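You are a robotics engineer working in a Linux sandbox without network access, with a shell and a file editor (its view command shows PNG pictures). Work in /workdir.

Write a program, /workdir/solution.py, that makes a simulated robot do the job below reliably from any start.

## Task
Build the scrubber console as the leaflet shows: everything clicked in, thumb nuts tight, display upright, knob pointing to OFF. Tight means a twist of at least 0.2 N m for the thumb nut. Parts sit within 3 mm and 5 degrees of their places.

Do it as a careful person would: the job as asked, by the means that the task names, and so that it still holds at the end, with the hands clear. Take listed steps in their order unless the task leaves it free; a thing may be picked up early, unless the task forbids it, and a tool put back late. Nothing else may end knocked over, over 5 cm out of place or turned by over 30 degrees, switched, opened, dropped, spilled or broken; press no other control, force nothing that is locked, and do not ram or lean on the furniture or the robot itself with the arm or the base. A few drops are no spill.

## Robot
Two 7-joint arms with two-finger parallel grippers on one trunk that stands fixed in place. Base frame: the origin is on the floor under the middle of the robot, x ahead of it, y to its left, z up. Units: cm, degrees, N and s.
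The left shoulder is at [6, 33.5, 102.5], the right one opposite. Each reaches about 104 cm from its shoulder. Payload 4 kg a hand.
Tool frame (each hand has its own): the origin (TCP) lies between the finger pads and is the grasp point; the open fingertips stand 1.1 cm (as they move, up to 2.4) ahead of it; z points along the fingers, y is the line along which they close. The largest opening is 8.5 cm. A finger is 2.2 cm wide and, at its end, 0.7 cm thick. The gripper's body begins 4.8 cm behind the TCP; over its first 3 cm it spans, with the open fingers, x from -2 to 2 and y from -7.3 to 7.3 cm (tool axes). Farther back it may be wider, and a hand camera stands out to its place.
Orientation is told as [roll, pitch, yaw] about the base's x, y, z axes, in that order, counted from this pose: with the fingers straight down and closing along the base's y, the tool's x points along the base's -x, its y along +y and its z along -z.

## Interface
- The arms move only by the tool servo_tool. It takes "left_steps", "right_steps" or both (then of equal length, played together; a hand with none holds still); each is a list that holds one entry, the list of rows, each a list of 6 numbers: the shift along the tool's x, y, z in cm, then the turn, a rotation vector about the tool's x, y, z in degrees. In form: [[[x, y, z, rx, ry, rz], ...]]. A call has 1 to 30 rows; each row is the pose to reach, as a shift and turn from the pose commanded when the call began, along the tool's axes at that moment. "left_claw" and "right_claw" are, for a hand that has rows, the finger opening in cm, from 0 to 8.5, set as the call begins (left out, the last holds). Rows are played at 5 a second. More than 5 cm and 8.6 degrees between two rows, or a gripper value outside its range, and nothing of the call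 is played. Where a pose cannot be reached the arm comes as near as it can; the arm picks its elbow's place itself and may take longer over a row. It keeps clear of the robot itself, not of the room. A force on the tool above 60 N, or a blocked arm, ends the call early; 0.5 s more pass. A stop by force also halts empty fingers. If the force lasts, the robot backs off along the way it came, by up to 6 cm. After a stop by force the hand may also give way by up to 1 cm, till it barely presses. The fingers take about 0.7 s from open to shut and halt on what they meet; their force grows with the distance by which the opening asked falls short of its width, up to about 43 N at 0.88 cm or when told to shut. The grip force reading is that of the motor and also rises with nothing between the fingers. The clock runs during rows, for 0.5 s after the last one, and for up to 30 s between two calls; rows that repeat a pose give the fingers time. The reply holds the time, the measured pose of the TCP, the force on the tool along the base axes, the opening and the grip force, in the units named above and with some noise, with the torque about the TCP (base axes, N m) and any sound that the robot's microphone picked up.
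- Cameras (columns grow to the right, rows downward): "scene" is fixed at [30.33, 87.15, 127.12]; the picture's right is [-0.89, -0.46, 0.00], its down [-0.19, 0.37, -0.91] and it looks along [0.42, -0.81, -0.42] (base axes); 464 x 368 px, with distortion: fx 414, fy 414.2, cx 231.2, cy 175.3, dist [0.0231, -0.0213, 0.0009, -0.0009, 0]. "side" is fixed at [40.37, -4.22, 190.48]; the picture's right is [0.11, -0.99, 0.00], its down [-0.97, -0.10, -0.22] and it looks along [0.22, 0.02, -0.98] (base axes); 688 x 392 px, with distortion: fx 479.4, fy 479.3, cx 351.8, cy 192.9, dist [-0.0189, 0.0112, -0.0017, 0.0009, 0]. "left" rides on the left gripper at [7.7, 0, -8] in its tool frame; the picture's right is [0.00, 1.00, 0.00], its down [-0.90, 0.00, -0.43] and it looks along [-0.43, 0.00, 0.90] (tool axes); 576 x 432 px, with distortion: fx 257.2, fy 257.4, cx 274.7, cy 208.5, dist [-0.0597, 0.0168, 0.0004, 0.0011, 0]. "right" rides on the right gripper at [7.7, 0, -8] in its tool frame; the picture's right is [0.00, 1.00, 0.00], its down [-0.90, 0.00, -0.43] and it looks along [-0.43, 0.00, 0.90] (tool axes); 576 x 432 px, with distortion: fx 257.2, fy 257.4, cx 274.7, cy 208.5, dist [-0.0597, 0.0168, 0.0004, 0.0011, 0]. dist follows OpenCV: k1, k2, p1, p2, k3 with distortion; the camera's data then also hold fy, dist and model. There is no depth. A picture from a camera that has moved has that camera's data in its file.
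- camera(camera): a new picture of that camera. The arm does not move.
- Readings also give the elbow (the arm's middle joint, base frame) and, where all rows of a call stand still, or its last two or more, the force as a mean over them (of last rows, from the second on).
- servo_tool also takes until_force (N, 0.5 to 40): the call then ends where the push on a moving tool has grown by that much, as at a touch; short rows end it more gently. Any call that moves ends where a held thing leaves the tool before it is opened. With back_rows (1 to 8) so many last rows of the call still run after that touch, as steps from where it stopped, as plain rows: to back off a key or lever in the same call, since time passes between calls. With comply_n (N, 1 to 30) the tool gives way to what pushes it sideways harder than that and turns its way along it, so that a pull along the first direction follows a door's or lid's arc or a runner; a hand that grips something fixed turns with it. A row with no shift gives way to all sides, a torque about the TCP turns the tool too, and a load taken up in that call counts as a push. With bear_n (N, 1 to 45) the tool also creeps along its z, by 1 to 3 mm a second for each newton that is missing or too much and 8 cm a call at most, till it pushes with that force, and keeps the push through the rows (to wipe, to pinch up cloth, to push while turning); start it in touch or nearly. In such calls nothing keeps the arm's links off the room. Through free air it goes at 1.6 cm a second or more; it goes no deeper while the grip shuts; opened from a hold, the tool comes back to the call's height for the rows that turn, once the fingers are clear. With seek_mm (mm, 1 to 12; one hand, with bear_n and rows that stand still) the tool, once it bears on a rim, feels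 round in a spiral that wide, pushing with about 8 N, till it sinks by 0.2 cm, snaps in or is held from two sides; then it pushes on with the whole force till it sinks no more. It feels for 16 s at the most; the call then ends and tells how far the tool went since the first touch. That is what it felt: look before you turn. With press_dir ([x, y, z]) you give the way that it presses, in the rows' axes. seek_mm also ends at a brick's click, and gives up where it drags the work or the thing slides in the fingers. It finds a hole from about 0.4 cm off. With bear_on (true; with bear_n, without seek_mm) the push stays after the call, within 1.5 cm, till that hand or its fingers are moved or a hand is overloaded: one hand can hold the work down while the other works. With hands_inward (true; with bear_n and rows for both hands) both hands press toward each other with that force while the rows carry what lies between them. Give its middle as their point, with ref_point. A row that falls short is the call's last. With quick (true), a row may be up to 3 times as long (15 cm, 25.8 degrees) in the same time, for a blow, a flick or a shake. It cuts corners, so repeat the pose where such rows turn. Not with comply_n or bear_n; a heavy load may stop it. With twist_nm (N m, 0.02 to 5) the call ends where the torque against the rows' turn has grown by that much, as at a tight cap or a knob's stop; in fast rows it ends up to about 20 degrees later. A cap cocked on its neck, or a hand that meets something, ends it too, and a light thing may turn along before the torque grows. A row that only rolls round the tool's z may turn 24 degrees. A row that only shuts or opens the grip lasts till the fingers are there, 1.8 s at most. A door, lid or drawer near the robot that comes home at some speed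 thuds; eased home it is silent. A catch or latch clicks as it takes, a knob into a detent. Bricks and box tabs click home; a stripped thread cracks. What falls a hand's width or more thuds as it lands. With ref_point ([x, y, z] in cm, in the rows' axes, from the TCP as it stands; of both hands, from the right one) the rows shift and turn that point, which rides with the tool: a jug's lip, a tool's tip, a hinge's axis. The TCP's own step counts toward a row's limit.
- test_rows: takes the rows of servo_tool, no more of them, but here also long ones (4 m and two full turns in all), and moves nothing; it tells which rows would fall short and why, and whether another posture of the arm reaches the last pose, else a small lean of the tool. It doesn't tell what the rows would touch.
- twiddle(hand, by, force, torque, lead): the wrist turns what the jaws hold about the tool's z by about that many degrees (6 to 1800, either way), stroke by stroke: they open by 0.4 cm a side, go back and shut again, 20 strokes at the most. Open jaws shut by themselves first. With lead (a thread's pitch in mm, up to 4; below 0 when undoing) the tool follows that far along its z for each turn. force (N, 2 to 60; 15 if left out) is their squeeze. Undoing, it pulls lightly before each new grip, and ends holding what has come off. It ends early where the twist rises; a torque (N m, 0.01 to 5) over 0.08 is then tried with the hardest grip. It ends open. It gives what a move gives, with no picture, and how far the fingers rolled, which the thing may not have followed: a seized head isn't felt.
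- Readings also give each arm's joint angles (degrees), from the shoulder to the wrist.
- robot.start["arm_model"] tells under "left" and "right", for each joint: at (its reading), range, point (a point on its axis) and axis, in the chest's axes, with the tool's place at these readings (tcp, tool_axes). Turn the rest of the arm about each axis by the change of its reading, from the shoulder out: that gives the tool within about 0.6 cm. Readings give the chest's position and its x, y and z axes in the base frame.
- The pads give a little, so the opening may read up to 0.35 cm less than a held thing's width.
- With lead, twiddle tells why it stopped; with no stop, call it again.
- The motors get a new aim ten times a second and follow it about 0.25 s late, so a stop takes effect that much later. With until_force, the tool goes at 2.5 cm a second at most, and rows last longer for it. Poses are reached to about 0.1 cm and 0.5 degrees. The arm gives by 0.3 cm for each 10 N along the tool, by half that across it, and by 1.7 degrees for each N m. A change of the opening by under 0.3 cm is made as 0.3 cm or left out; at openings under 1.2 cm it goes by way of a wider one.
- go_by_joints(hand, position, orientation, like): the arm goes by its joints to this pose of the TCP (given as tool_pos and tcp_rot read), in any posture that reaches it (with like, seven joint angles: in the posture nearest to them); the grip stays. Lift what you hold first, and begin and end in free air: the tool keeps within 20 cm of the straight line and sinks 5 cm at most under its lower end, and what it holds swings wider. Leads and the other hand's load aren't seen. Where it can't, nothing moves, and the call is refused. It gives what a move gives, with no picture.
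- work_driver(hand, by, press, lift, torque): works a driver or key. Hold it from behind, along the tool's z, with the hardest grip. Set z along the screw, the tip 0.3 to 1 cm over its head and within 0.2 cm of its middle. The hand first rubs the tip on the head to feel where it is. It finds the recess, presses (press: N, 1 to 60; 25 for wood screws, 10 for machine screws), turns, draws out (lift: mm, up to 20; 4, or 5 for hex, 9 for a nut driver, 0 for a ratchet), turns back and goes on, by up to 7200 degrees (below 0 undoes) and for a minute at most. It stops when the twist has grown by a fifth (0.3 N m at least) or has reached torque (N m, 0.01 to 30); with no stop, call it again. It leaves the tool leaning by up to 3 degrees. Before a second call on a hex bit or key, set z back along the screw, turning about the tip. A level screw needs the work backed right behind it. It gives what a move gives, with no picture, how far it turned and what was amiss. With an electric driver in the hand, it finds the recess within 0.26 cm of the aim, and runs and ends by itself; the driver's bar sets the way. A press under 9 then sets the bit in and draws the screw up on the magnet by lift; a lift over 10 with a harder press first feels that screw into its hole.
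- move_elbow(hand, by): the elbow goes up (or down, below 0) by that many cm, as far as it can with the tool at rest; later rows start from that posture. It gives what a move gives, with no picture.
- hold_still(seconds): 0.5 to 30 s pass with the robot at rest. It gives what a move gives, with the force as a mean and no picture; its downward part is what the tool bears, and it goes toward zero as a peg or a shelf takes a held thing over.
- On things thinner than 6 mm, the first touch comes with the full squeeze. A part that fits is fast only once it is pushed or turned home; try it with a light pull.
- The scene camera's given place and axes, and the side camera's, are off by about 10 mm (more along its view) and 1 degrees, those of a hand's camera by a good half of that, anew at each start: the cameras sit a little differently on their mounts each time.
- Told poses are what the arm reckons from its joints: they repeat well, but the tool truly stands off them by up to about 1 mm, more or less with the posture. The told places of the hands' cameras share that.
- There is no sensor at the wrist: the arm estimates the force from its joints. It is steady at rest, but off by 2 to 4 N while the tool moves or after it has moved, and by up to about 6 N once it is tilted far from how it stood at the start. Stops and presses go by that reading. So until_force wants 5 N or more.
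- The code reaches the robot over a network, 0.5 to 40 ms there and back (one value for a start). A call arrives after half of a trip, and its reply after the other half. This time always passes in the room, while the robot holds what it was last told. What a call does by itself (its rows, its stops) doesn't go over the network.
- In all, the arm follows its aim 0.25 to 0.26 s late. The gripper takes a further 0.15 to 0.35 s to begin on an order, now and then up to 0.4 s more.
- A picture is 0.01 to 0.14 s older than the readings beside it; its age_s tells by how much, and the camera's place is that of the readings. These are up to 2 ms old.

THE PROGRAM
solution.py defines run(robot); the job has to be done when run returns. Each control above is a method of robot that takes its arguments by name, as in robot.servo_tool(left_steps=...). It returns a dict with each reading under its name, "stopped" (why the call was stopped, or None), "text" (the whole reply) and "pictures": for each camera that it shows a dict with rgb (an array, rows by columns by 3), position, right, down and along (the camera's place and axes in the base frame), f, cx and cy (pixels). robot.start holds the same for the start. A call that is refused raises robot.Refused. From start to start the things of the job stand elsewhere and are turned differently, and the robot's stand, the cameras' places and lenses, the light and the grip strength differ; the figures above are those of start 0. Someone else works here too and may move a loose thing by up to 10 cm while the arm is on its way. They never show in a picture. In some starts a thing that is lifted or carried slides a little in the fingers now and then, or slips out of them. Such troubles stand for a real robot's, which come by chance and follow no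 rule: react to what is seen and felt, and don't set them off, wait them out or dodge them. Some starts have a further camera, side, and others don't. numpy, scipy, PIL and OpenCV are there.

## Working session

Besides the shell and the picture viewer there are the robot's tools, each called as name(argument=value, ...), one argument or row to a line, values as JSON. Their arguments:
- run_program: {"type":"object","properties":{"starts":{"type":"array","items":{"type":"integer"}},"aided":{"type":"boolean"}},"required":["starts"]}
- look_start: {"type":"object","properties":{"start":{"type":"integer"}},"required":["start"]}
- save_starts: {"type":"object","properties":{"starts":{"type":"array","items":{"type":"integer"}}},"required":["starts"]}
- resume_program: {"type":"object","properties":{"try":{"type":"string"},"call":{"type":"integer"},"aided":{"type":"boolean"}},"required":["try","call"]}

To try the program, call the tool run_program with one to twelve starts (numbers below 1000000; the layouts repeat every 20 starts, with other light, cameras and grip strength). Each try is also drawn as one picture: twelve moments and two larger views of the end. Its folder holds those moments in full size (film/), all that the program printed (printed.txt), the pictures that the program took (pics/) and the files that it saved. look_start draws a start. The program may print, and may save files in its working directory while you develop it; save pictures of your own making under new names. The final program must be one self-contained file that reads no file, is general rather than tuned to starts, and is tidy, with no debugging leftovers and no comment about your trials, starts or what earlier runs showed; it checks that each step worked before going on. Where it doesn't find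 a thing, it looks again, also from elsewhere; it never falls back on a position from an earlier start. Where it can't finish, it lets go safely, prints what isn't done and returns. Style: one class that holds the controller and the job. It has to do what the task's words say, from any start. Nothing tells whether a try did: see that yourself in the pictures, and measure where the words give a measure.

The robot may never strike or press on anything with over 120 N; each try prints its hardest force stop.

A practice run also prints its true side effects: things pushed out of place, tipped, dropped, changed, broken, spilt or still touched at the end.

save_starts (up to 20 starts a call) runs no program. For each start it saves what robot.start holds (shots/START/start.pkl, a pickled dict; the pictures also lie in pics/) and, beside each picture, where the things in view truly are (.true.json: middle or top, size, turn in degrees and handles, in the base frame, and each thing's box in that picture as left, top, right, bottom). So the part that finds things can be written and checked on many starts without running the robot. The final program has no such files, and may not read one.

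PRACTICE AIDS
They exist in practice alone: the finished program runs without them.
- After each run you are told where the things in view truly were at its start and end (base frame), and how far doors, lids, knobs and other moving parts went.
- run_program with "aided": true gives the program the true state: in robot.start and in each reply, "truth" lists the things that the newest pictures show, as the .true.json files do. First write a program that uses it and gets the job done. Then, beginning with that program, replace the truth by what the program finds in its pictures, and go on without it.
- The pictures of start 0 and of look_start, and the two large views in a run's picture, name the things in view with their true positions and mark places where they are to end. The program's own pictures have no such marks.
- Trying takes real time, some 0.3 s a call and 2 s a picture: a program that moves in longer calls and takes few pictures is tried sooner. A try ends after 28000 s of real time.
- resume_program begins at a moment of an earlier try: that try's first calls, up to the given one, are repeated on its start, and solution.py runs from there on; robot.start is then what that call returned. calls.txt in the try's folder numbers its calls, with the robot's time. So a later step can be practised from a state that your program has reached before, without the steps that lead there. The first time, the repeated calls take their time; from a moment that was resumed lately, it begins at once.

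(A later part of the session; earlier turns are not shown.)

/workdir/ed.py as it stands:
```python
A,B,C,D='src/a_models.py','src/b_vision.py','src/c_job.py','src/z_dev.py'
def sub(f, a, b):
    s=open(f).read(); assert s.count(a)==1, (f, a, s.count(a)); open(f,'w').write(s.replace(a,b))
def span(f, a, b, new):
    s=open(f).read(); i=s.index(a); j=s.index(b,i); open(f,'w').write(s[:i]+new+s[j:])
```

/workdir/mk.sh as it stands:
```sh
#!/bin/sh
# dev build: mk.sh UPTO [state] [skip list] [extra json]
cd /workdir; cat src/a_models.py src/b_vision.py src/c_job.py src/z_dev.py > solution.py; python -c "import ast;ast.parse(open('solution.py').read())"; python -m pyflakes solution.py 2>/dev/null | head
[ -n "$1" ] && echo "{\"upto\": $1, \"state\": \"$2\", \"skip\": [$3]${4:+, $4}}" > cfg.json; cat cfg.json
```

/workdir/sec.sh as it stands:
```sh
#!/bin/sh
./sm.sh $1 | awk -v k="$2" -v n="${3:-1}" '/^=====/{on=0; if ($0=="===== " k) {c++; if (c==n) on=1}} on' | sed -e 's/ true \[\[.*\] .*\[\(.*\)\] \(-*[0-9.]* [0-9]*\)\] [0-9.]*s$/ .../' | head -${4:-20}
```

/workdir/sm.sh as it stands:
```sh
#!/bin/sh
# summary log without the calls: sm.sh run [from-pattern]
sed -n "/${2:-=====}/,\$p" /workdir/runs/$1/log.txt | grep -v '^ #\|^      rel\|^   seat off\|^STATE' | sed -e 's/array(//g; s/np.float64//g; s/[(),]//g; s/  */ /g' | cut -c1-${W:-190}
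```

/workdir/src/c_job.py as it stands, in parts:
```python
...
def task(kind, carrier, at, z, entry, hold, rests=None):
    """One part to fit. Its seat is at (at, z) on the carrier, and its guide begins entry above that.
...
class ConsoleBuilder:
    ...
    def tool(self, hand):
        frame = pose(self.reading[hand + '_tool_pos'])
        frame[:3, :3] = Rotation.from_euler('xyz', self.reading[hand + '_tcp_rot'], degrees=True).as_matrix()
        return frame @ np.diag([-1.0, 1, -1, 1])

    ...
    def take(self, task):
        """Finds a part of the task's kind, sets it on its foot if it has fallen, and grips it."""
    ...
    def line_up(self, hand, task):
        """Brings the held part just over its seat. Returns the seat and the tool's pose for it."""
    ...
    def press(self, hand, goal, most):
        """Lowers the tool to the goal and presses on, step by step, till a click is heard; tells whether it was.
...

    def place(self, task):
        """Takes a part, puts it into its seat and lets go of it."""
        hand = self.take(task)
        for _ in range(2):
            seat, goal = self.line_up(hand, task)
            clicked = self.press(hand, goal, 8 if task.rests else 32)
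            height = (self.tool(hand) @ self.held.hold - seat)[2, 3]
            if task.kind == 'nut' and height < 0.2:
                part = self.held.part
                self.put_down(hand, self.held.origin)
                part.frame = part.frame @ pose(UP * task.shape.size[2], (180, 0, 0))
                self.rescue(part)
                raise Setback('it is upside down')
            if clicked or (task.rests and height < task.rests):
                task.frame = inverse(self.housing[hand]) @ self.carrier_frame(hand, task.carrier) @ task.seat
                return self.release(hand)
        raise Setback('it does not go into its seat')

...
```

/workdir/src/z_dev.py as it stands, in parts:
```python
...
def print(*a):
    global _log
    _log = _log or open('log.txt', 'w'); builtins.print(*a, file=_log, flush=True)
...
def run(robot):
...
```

```bash
cd /workdir; for s in 50 1051 1012 1015 1037 1044 1079 1028 1010 1097 1089 1060; do echo "-- $s: $(grep -c 'snap\|click' runs/042_start$s/log.txt) clicks; $(grep POINTER runs/042_start$s/log.txt | cut -c1-14 | tr '\n' ' ')"; ./sm.sh 042_start$s | grep -E "^The |^Not|DROPPED|DRAG|ABORT|FAILED|UNWIND|TIMEOUT|SLID" | cut -c1-110; done; for s in 1044 1079; do for c in yellow red green; do ./sec.sh 042_start$s "$c fuse" | tail -1 | cut -c1-150; done; done
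```

```text
-- 50: 13 clicks; POINTER 0.1 [] 
sight nut mid [76.68 11.26 83.53] yaw -69.7 lean 0.0 moved [-0. -0.01 -0.31] share 0.54 true [[76.7 11.3 83.6]
-- 1051: 13 clicks; POINTER 0.6 [] 
sight nut mid [76.79 11.35 83.36] yaw -60.2 lean 0.1 moved [ 0. -0. -0.43] share 0.70 true [[76.8 11.4 83.8] -
The nut: it is upside down.
-- 1012: 13 clicks; POINTER 0.0 [] 
The relay: the fingers did not get hold of it.
-- 1015: 13 clicks; POINTER 0.2 [] 
sight relay mid [78.16 5.49 79.72] yaw -89.8 lean 0.3 moved [ 0. -0. -0.34] share 0.71 true [[78.2 5.4 79.8] -
The relay: the fingers did not get hold of it.
sight stop button mid [75.12 -0.13 84.91] yaw -60.2 lean 0.2 moved [-0. -0.01 -0.25] share 0.55 true [[75.1 0.
-- 1037: 13 clicks; POINTER -0.4 [ 
The board: it has slipped out of the fingers.
The relay: it does not go into its seat.
-- 1044: 13 clicks; POINTER -0.1 [ 
-- 1079: 13 clicks; POINTER -0.3 [ 
The fascia: it has slipped out of the fingers.
The fascia: it has slipped out of the fingers.
The white button: it has slipped out of the fingers.
-- 1028: 13 clicks; POINTER 0.2 [] 
sight relay mid [78.13 5.36 79.82] yaw -90.1 lean 0.3 moved [-0.01 0. -0.31] share 0.71 true [[78.2 5.4 80.0] 
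The nut: the fingers did not get hold of it.
sight nut mid [76.86 11.18 83.46] yaw -39.9 lean 0.1 moved [ 0. -0. -0.33] share 0.64 true [[76.8 11.2 83.8] -
The nut: it is upside down.
The nut: it has slipped out of the fingers.
-- 1010: 13 clicks; POINTER 0.6 [] 
The nut: it has slipped out of the fingers.
sight nut mid [76.93 11.3 83.53] yaw -40.2 lean 0.1 moved [-0.01 0.01 -0.25] share 0.53 true [[77.0 11.3 83.8]
-- 1097: 13 clicks; POINTER -0.2 [ 
The red fuse: it has slipped out of the fingers.
sight red fuse mid [76.22 -4.99 79.7 ] yaw -89.7 lean 0.1 moved [-0. -0.01 -0.32] share 0.86 true [[76.1 -5.0 
The green fuse: it has slipped out of the fingers.
The knob: it has slipped out of the fingers.
sight knob mid [71.41 -9.27 84.17] yaw -86.9 lean 0.1 moved [ 0. -0. -0.21] share 0.67 true [] SLID
-- 1089: 13 clicks; POINTER -1.0 [ 
sight nut mid [76.75 11.3 83.54] yaw -59.9 lean 0.1 moved [-0. -0.01 -0.24] share 0.62 true [[76.8 11.3 83.8] 
-- 1060: 13 clicks; POINTER 0.1 [] 
sight white button mid [71.42 -4.67 83.12] yaw -69.8 lean 0.3 moved [-0.01 0. -0.22] share 0.59 true [[71.4 -4
sight yellow fuse mid [72.8 -4.9 78.83] yaw -89.5 lean 0.2 moved [-0. -0. 0.] share 0.72 true [[72.9 -4.9 78.8] -89.0 0] 
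sight red fuse mid [75.89 -4.98 78.85] yaw -89.8 lean 0.2 moved [ 0.01 -0.01 -0. ] share 0.93 true [[76.0 -5.0 78.9] -90.0 0] 
sight green fuse mid [78.98 -5.01 78.96] yaw -90.0 lean 0.2 moved [ 0.01 -0. -0. ] share 0.90 true [[79.1 -5.0 79.0] -91.0 0] 
sight yellow fuse mid [72.74 -5.06 78.82] yaw -90.0 lean 0.1 moved [-0.01 -0.01 -0. ] share 0.68 true [[72.8 -5.1 78.8] -90.0 0] 
sight red fuse mid [75.91 -5.06 78.95] yaw -89.9 lean 0.4 moved [ 0.02 0. -0. ] share 0.73 true [[75.9 -5.1 78.8] -90.0 0] 
sight green fuse mid [78.94 -5.09 78.93] yaw -90.0 lean 0.1 moved [-0.01 -0.03 -0. ] share 0.83 true [[79.0 -5.1 78.9] -90.0 0] 
```

```bash
cd /workdir && awk '/^===== relay/{c++} c==1' runs/042_start1037/log.txt | grep -v "^STATE" | sed -n 8,40p | sed -e 's/array(//g; s/M\[[^]]*\]//; s/  */ /g' | cut -c1-170; echo; ./sec.sh 042_start1037 board | cut -c1-170
```

```text
sight relay mid [61.93 14.81 75.3 ] yaw -99.3 lean 0.2 moved [-0.05 0.01 0. ] share 0.47 true [([62.0, 14.8, 75.3], -99.0, 0)] 
 #72 136.1 l 20r {} -> [77.89, 5.28, 82.39] F[0.8, 0.2, -1.4] w2.81 
sight relay mid [78.05 5.29 80.04] yaw -90.5 lean 0.2 moved [ 0.02 -0. -0. ] share 0.47 true [([78.1, 5.3, 80.1], -91.0, 0)] 
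 seat off [-0.05 0.03 -0.03]
 #74 137.7 l 5r {} -> [77.89, 5.36, 81.24] F[-0.7, 0.8, -1.0] w2.81 
 rel [0.02 0.02 1.17] [-0.06 -0.2 0.12]
sight relay mid [78.12 5.38 78.9 ] yaw -90.0 lean 0.2 moved [ 0.07 -0. 0. ] share 0.37 true [([78.1, 5.3, 78.9], -90.0, 0)] 
 seat off [-0.07 0.04 -0.04]
 #76 138.9 l 3r {} -> [77.88, 5.36, 81.23] F[-0.6, 1.0, -1.0] w2.81 
 rel [0.02 0.1 1.17] [ 0.06 -0.21 0.14]
 #77 141.2 l 11r {'until_force': 6} -> [77.88, 5.37, 80.68] F[-0.8, 1.1, 0.9] w2.81 ['stopped in row 9 : force']
 rel [0.01 0.1 0.62] [ 0.06 -0.21 0.14]
 #78 142.5 l 4r {} -> [77.87, 5.32, 80.59] F[-0.5, 1.4, 6.1] w2.81 
 rel [0.03 0.09 0.53] [0.06 0.37 0.1 ]
 #79 143.8 l 4r {} -> [77.87, 5.33, 80.53] F[1.1, 1.4, 9.7] w2.81 
 rel [0.03 0.06 0.47] [-0.44 0.18 -0.25]
 #80 145.1 l 4r {} -> [77.87, 5.36, 80.41] F[0.1, 1.6, 14.0] w2.81 
 rel [0.01 0.07 0.35] [-0.24 -0.02 -0.3 ]
 #81 146.4 l 4r {} -> [77.87, 5.32, 80.31] F[-0.1, 1.5, 18.2] w2.81 
 rel [0.04 0.05 0.25] [-0.54 0.17 0.25]
 #82 147.7 l 4r {} -> [77.85, 5.33, 80.0] F[1.0, -1.0, 19.8] w2.81 ['heard: snap']
 rel [ 0.03 0.06 -0.06] [-0.14 0.08 0.22]
 #83 149.2 l 5r {} -> [77.78, 5.38, 80.0] F[2.0, -0.8, 1.7] w2.81 
 rel [-0.02 0.02 -0.06] [0.36 0.18 0.15]
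 #84 150.3 l 1r {'claw': 3.8} -> [77.71, 5.38, 79.96] F[-0.2, -1.2, -0.8] w3.74 
 #85 151.8 l 5r {} -> [77.69, 5.34, 83.94] F[0.1, -1.3, -0.7] w3.74 

===== board
plan board standing [ 79.11 -27.35 74. ] yaw -84.0 lean 0.0 right head 6 tilt 16 room 1.00 0.3s
close board [ 79.13 -27.47 74. ] yaw -82.7 lean 0.0 true [[79.2 -27.5 75.2] -83.0 0]
sight board mid [ 79.14 -27.63 75.25] yaw -82.7 lean 0.5 moved [ 0.01 -0.14 0. ] share 0.84 true [[79.2 -27.7 75.3] -83.0 0] 
The board: it has slipped out of the fingers.
study board [75.92 0.05 78.6 ] -> 'fallen' [76.02 -0.03 76.92] 'yaw -90 lean 1' fit [0.83] true [[76.0 0.0 77.1] -90.0 0]
plan board fallen [76.01 -0.03 75.67] yaw -90.3 lean 0.8 left head -0 tilt 20 room 1.00 0.3s
sight board mid [75.89 -0.08 77. ] yaw -90.4 lean 0.4 moved [-0.13 -0.05 0.08] share 0.73 true [[76.0 0.0 77.2] -90.0 0] 
sight board mid [75.94 0.02 79.99] yaw -90.4 lean 0.3 moved [0. 0.05 0.06] share 0.79 true [[76.0 0.0 80.1] -90.0 0] 
sight board mid [75.92 -0.09 78.82] yaw -90.5 lean 0.2 moved [ 0. -0.01 0.02] share 0.81 true [[76.0 -0.1 78.9] -90.0 0] 
```

```bash
cd /workdir && ./sec.sh 042_start1012 relay 1 | head -7 | cut -c1-150;./sec.sh 042_start1012 relay 2 | head -7 | cut -c1-150; echo; ./sec.sh 042_start1028 nut 1 | head -24| cut -c1-150; cat > /tmp/n.py <<'E'
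import glob,re,numpy as np
H=[]
for f in sorted(glob.glob('/workdir/runs/0[234]*/log.txt')):
    kind=None; last=None; mv=0; lines=open(f).read().split('\n')
    for i,l in enumerate(lines):
        if l.startswith('====='): kind=l[6:]
        if kind!='nut': continue
        if l.startswith('plan'): mv=0; last=None
        if l.startswith('sight nut'): mv+=float(re.search(r'moved \[(.*?)\]',l)[1].split()[2])
        if l.startswith('      rel'): last=float(re.search(r'\[(.*?)\]',l)[1].split()[2])
        if last is not None and "'claw': 3.7" in l:
            up=any('upside' in x for x in lines[i:i+30]); H.append((round(last-mv,2),round(mv,2),up,f[14:27])); last=None
print(len(H)); print(sorted(H)[:10]); print(sorted(H)[-8:])
E
python /tmp/n.py
```

```text
===== relay
plan relay standing [56.44 12.18 74. ] yaw -96.0 lean 0.0 left head -6 tilt 16 room 1.00 0.5s
close relay [56.5 12.09 74. ] yaw -92.3 lean 0.0 true [[56.5 12.1 75.3] -92.0 0]
sight relay mid [56.48 12.09 75.3 ] yaw -92.4 lean 0.0 moved [-0.01 0. -0. ] share 0.42 true [[56.5 12.1 75.3] -93.0 0] 
sight relay mid [78.19 5.42 80.07] yaw -90.0 lean 0.0 moved [-0.02 0. -0. ] share 0.57 true [[78.2 5.4 80.1] -90.0 0] 
sight relay mid [78.19 5.46 78.96] yaw -89.9 lean 0.0 moved [ 0.09 0. -0. ] share 0.33 true [[78.1 5.4 79.0] -90.0 0] 
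===== relay
plan relay standing [59.38 18.8 74. ] yaw -108.0 lean 0.0 left head -18 tilt 20 room 1.00 0.3s
close relay [59.37 18.87 74. ] yaw -105.0 lean 0.0 true [[59.3 18.8 75.3] -105.0 0]
The relay: the fingers did not get hold of it.
study relay [59.37 18.87 75.3 ] -> 'fallen' [59.37 18.87 75.4 ] 'yaw 40 lean 90' fit [-1.16] true [[53.7 13.5 75.3] -107.0 0]
suspects relay [[53.8 13.59 75.2 ]] ...
study relay [53.8 13.59 75.2 ] -> 'standing' [53.73 13.55 75.3 ] 'yaw 70 lean 0' fit [0.92] true [[53.7 13.5 75.3] -107.0 0]

===== nut
plan nut standing [ 65.47 -30.96 74. ] yaw -90.2 lean 0.0 right head -0 tilt 28 room 1.00 1.6s
close nut [ 65.57 -30.95 74. ] yaw -90.2 lean 0.0 true [[65.5 -30.9 74.7] -69.0 0]
The nut: the fingers did not get hold of it.
study nut [ 65.57 -30.95 74.75] -> 'fallen' [ 65.57 -30.95 75.32] 'yaw -60 lean 90' fit [-1.35] true [[71.0 -33.5 74.7] -69.0 0]
suspects nut [[ 71.01 -33.2 75.2 ]] ...
study nut [ 71.01 -33.2 75.2 ] -> 'standing' [ 71.1 -33.5 74.75] 'yaw 0 lean 0' fit [1.02] true [[71.0 -33.5 74.7] -69.0 0]
plan nut standing [ 71.1 -33.5 74. ] yaw -90.1 lean 0.0 right head -20 tilt 28 room 0.92 1.3s
close nut [ 71.06 -33.52 74. ] yaw -90.1 lean 0.0 true [[71.0 -33.5 74.7] -69.0 0]
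sight nut mid [ 71. -33.58 74.75] yaw -90.1 lean 0.1 moved [-0.06 -0.06 -0. ] share 0.45 true [[71.0 -33.5 74.8] -69.0 1] 
sight nut mid [76.86 11.18 83.46] yaw -39.9 lean 0.1 moved [ 0. -0. -0.33] share 0.64 true [[76.8 11.2 83.8] -18.0 1] SLID
sight nut mid [76.92 11.21 82.83] yaw -39.9 lean 0.2 moved [ 0. -0.01 0. ] share 0.66 true [[76.8 11.3 83.1] -18.0 1] 
rescue nut right [ 69.76 -32.77 76.47] head -30 tilt 60->-30 w 2.63/4.03 pc 0.0 cost 1.7 4.1s
setdown [ 59.38 -53.35 75.32] yaw -30.0 lean 90.2 head 60
The nut: it is upside down.
study nut [ 59. -54. 75.32] -> 'fallen' [ 58.7 -53.83 75.32] 'yaw 150 lean 90' fit [0.83] true [[58.6 -53.8 75.4] -31.0 90]
rescue nut right [ 59.23 -52.91 76.95] head 60 tilt -30->60 w 2.64/4.04 pc 0.0 cost 2.0 2.1s
setdown [ 56. -57. 74.25] yaw 50.1 lean 0.2 head -40
The nut: it has slipped out of the fingers.
suspects nut [[ 54.86 -56.2 75.2 ]] ...
161
[(-6.33, -0.01, False, '023_start4/lo'), (-4.5, 0, False, '024_start8/lo'), (-4.47, 0, False, '024_start4/lo'), (-4.47, 0, False, '024_start4/lo'), (-4.45, 0, False, '024_start6/lo'), (-4.43, 0, False, '024_start2/lo'), (-4.4, 0, False, '024_start6/lo'), (-4.4, 0, False, '024_start8/lo'), (-4.36, 0, False, '024_start2/lo'), (-0.46, 0, False, '024_start15/l')]
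[(0.61, 0.0, False, '029_start29/l'), (0.62, 0.0, False, '029_start24/l'), (0.64, -0.24, False, '042_start1089'), (0.68, 0.0, False, '023_start16/l'), (0.69, -0.22, False, '029_start27/l'), (0.73, 0.0, False, '042_start1079'), (0.78, -0.29, False, '030_start33/l'), (0.81, -0.31, False, '042_start50/l')]
```

```bash
cd /workdir && cat >> /tmp/n.py <<'E'
import collections
print(sorted(collections.Counter(round(h[0],1) for h in H).items()))
print([h for h in H if h[2] or -0.1<h[0]<0.45 or h[1]<-0.1])
E
python /tmp/n.py | tail -2;  awk '/^===== relay/{c++} c==2' runs/042_start1037/log.txt | grep -v "^STATE" | sed -n 8,50p | sed -e 's/array(//g; s/M\[[^]]*\]//; s/  */ /g' | cut -c1-150
```

```text
[(-6.3, 1), (-4.5, 4), (-4.4, 4), (-0.5, 2), (-0.4, 2), (-0.1, 7), (0.0, 8), (0.1, 8), (0.2, 4), (0.3, 7), (0.4, 5), (0.5, 54), (0.6, 50), (0.7, 3), (0.8, 2)]
[(0.43, 0.0, False, '020_start1/lo'), (0.35, 0.0, False, '020_start1/lo'), (0.27, 0.0, False, '020_start1/lo'), (0.34, 0.0, False, '020_start1/lo'), (0.23, 0.0, False, '020_start1/lo'), (0.18, 0.0, False, '020_start1/lo'), (0.13, 0.0, False, '020_start1/lo'), (0.13, 0.0, False, '020_start1/lo'), (0.11, 0.0, False, '020_start1/lo'), (0.03, 0.0, False, '020_start1/lo'), (0.03, 0.0, False, '020_start1/lo'), (-0.04, 0.0, False, '020_start1/lo'), (-0.01, 0.0, False, '020_start1/lo'), (-0.07, 0.0, False, '020_start1/lo'), (-0.09, 0.0, False, '020_start1/lo'), (-0.06, 0.0, False, '020_start1/lo'), (0.39, 0.0, False, '020_start1/lo'), (0.42, 0.0, False, '020_start1/lo'), (0.34, 0.0, False, '020_start1/lo'), (0.34, 0.0, False, '020_start1/lo'), (0.15, 0.0, False, '020_start1/lo'), (0.28, 0.0, False, '020_start1/lo'), (0.3, 0.0, False, '020_start1/lo'), (0.17, 0.0, False, '020_start1/lo'), (0.12, 0.0, False, '020_start1/lo'), (0.11,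 0.0, False, '020_start1/lo'), (0.12, 0.0, False, '020_start1/lo'), (0.09, 0.0, False, '020_start1/lo'), (0.16, 0.0, False, '020_start1/lo'), (-0.02, 0.0, False, '020_start1/lo'), (-0.02, 0.0, False, '020_start1/lo'), (-0.05, 0.0, False, '020_start1/lo'), (0.0, 0.0, False, '020_start1/lo'), (-0.02, 0.0, False, '023_start5/lo'), (0.43, 0.0, False, '023_start6/lo'), (0.42, 0.0, False, '023_start6/lo'), (0.6, -0.23, False, '026_start2/lo'), (0.54, -0.22, False, '029_start22/l'), (0.69, -0.22, False, '029_start27/l'), (0.61, -0.24, False, '029_start31/l'), (0.78, -0.29, False, '030_start33/l'), (0.56, -0.24, False, '030_start38/l'), (0.58, -0.22, False, '030_start39/l'), (0.53, -0.28, False, '030_start40/l'), (0.56, -0.27, False, '030_start43/l'), (0.54, -0.25, False, '042_start1010'), (0.53, -0.33, True, '042_start1028'), (0.57, -0.44, True, '042_start1051'), (0.64, -0.24, False, '042_start1089'), (0.81, -0.31, False, '042_start50/l')]
sight relay mid [55.83 8.59 75.29] yaw -67.5 lean 0.0 moved [-0.05 -0.02 -0. ] share 0.42 true [([55.9, 8.7, 75.3], -68.0, 0)] 
 #92 164.0 l 19r {} -> [73.69, 5.42, 82.4] F[0.1, -0.5, -1.0] w2.81 
sight relay mid [73.9 5.38 80.02] yaw -90.1 lean 0.1 moved [ 0.01 -0. -0. ] share 0.33 true [([74.0, 5.4, 79.5], -90.0, 3)] 
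 seat off [-0.11 -0.05 -0.04]
 #94 165.6 l 5r {} -> [73.53, 5.37, 81.33] F[-0.6, 1.1, 2.4] w2.81 
 rel [-0.01 -0.03 1.24] [-0.11 0.09 0.12]
sight relay mid [73.75 5.33 78.95] yaw -90.2 lean 0.1 moved [ 0.01 -0. -0. ] share 0.25 true [([73.8, 5.4, 78.4], -90.0, 3)] 
 seat off [-0.06 -0.04 -0.03]
 #96 166.7 l 3r {} -> [73.53, 5.37, 81.33] F[-0.4, 1.5, 2.5] w2.81 
 rel [-0. -0.07 1.23] [-0.11 0.08 0.17]
 #97 168.4 l 11r {'until_force': 6} -> [73.56, 5.34, 81.24] F[-0.3, 1.1, 2.1] w2.81 ['stopped in row 6 : force']
 rel [ 0.03 -0.04 1.14] [-0.11 -0.01 0.15]
 #98 169.7 l 4r {} -> [73.56, 5.34, 81.16] F[-1.3, 1.2, 7.0] w2.81 
 rel [ 0.02 -0.04 1.06] [-0.11 0.18 -0.3 ]
 #99 171.1 l 4r {} -> [73.56, 5.34, 81.11] F[0.1, 0.7, 9.9] w2.81 
 rel [ 0.02 -0.04 1.01] [-0.11 0.27 0.13]
 #100 172.2 l 3r {} -> [73.55, 5.35, 81.09] F[-0.9, 1.1, 12.3] w2.81 
 rel [ 0.01 -0.05 0.99] [-0.11 0.27 0.13]
 #101 173.3 l 3r {} -> [73.56, 5.34, 81.18] F[-0.9, 0.2, 2.1] w2.81 
 rel [ 0.02 -0.03 1.08] [-0.01 0.18 -0.3 ]
 #102 175.4 l 8r {} -> [73.62, 5.43, 82.4] F[-1.5, 0.2, -0.8] w2.81 
 rel [-0.07 0.02 2.3 ] [-0.11 0.18 -0.3 ]
sight relay mid [73.85 5.39 80.02] yaw -90.6 lean 0.2 moved [ 0.01 -0. -0. ] share 0.25 true [([73.9, 5.4, 79.5], -91.0, 3)] 
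 seat off [-0.05 -0.06 -0.04]
 #104 177.0 l 5r {} -> [73.56, 5.39, 81.28] F[-1.7, -0.1, 2.8] w2.81 
 rel [-0.03 -0.02 1.2 ] [ 0.19 -0.02 -0.01]
sight relay mid [73.77 5.35 78.91] yaw -90.2 lean 0.2 moved [-0.03 0. 0. ] share 0.33 true [([73.8, 5.4, 78.4], -90.0, 3)] 
 seat off [-0.04 -0.04 -0.04]
 #106 178.2 l 3r {} -> [73.56, 5.39, 81.28] F[-1.0, -0.4, 2.6] w2.81 
 rel [-0.01 -0.06 1.19] [ 0.19 -0.01 0.17]
 #107 179.7 l 11r {'until_force': 6} -> [73.58, 5.41, 81.21] F[-1.4, -0.5, 1.9] w2.81 ['stopped in row 5 : force']
 rel [-0.03 -0.04 1.12] [ 0.19 -0.01 0.17]
 #108 181.0 l 4r {} -> [73.62, 5.39, 81.15] F[-2.3, -0.2, 6.5] w2.81 
 rel [-0.02 -0.04 1.06] [-0.41 0.09 -0.3 ]
 #109 182.3 l 4r {} -> [73.6, 5.38, 81.11] F[-2.6, -0.1, 10.8] w2.81 
 rel [-0.02 -0.04 1.02] [-0.11 0.18 0.12]
 #110 183.2 l 2r {} -> [73.57, 5.39, 81.09] F[-2.3, -0.1, 12.8] w2.81 
 rel [-0.02 -0.06 1. ] [0.09 0.09 0.2 ]
 #111 184.3 l 3r {} -> [73.59, 5.38, 81.19] F[-3.8, -0.1, 1.9] w2.81 
 rel [-0.01 -0.06 1.1 ] [-0.31 0.18 -0.28]
The relay: it does not go into its seat.
 #112 188.9 l 20r {} -> [55.74, 8.66, 78.61] F[-0.9, -1.3, 0.3] w2.81 
 #113 190.5 l 10r {'until_force': 7} -> [55.8, 8.62, 78.28] F[-0.9, -1.5, 1.6] w2.81 ['stopped in row 5 : force']
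```

```bash
cd /workdir && python - <<'E'
from ed import *
span(C,"    def place(self, task):","                part = self.held.part\n",'''    def place(self, task):
        """Takes a part, puts it into its seat and lets go of it. A nut that passes its thread is upside down."""
        hand = self.take(task)
        first_hold = self.held.hold
        for _ in range(2):
            seat, goal = self.line_up(hand, task)
            clicked = self.press(hand, goal, 8 if task.rests else 32)
            height, unslid = ((self.tool(hand) @ hold - seat)[2, 3] for hold in (self.held.hold, first_hold))
            if task.kind == 'nut' and unslid < 0.25:
''')
E
grep -n "upside" runs/0[12]*/log.txt | head -5; sed -n '/def place/,/does not go into/p' src/c_job.py
```

```text
    def place(self, task):
        """Takes a part, puts it into its seat and lets go of it. A nut that passes its thread is upside down."""
        hand = self.take(task)
        first_hold = self.held.hold
        for _ in range(2):
            seat, goal = self.line_up(hand, task)
            clicked = self.press(hand, goal, 8 if task.rests else 32)
            height, unslid = ((self.tool(hand) @ hold - seat)[2, 3] for hold in (self.held.hold, first_hold))
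            if task.kind == 'nut' and unslid < 0.25:
                part = self.held.part
                self.put_down(hand, self.held.origin)
                part.frame = part.frame @ pose(UP * task.shape.size[2], (180, 0, 0))
                self.rescue(part)
                raise Setback('it is upside down')
            if clicked or (task.rests and height < task.rests):
                task.frame = inverse(self.housing[hand]) @ self.carrier_frame(hand, task.carrier) @ task.seat
                return self.release(hand)
        raise Setback('it does not go into its seat')
```

```bash
cd /workdir && python - <<'E'
import json,numpy as np,subprocess
r=np.random.default_rng(5); per={}
pool=[]
for s in range(2000,2012):
    d=[]
    while len(d)<5:
        if not pool: pool=list(r.permutation(17))
        x=int(pool.pop())
        if x not in d: d.append(x)
    per[str(s)]={'drops':sorted(d)}
subprocess.run(['./mk.sh','17','','','"cap":2200,"tighten":0,"per":'+json.dumps(per)])
E
```

```text
{"upto": 17, "state": "", "skip": [], "cap":2200,"tighten":0,"per":{"2000": {"drops": [0, 5, 8, 14, 15]}, "2001": {"drops": [2, 4, 6, 10, 13]}, "2002": {"drops": [1, 9, 11, 12, 16]}, "2003": {"drops": [3, 7, 13, 14, 16]}, "2004": {"drops": [0, 1, 3, 8, 9]}, "2005": {"drops": [5, 6, 11, 12, 15]}, "2006": {"drops": [2, 4, 7, 10, 12]}, "2007": {"drops": [4, 5, 8, 13, 16]}, "2008": {"drops": [0, 2, 9, 14, 15]}, "2009": {"drops": [1, 3, 6, 10, 11]}, "2010": {"drops": [2, 4, 11, 15, 16]}, "2011": {"drops": [0, 6, 9, 12, 13]}}}
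```

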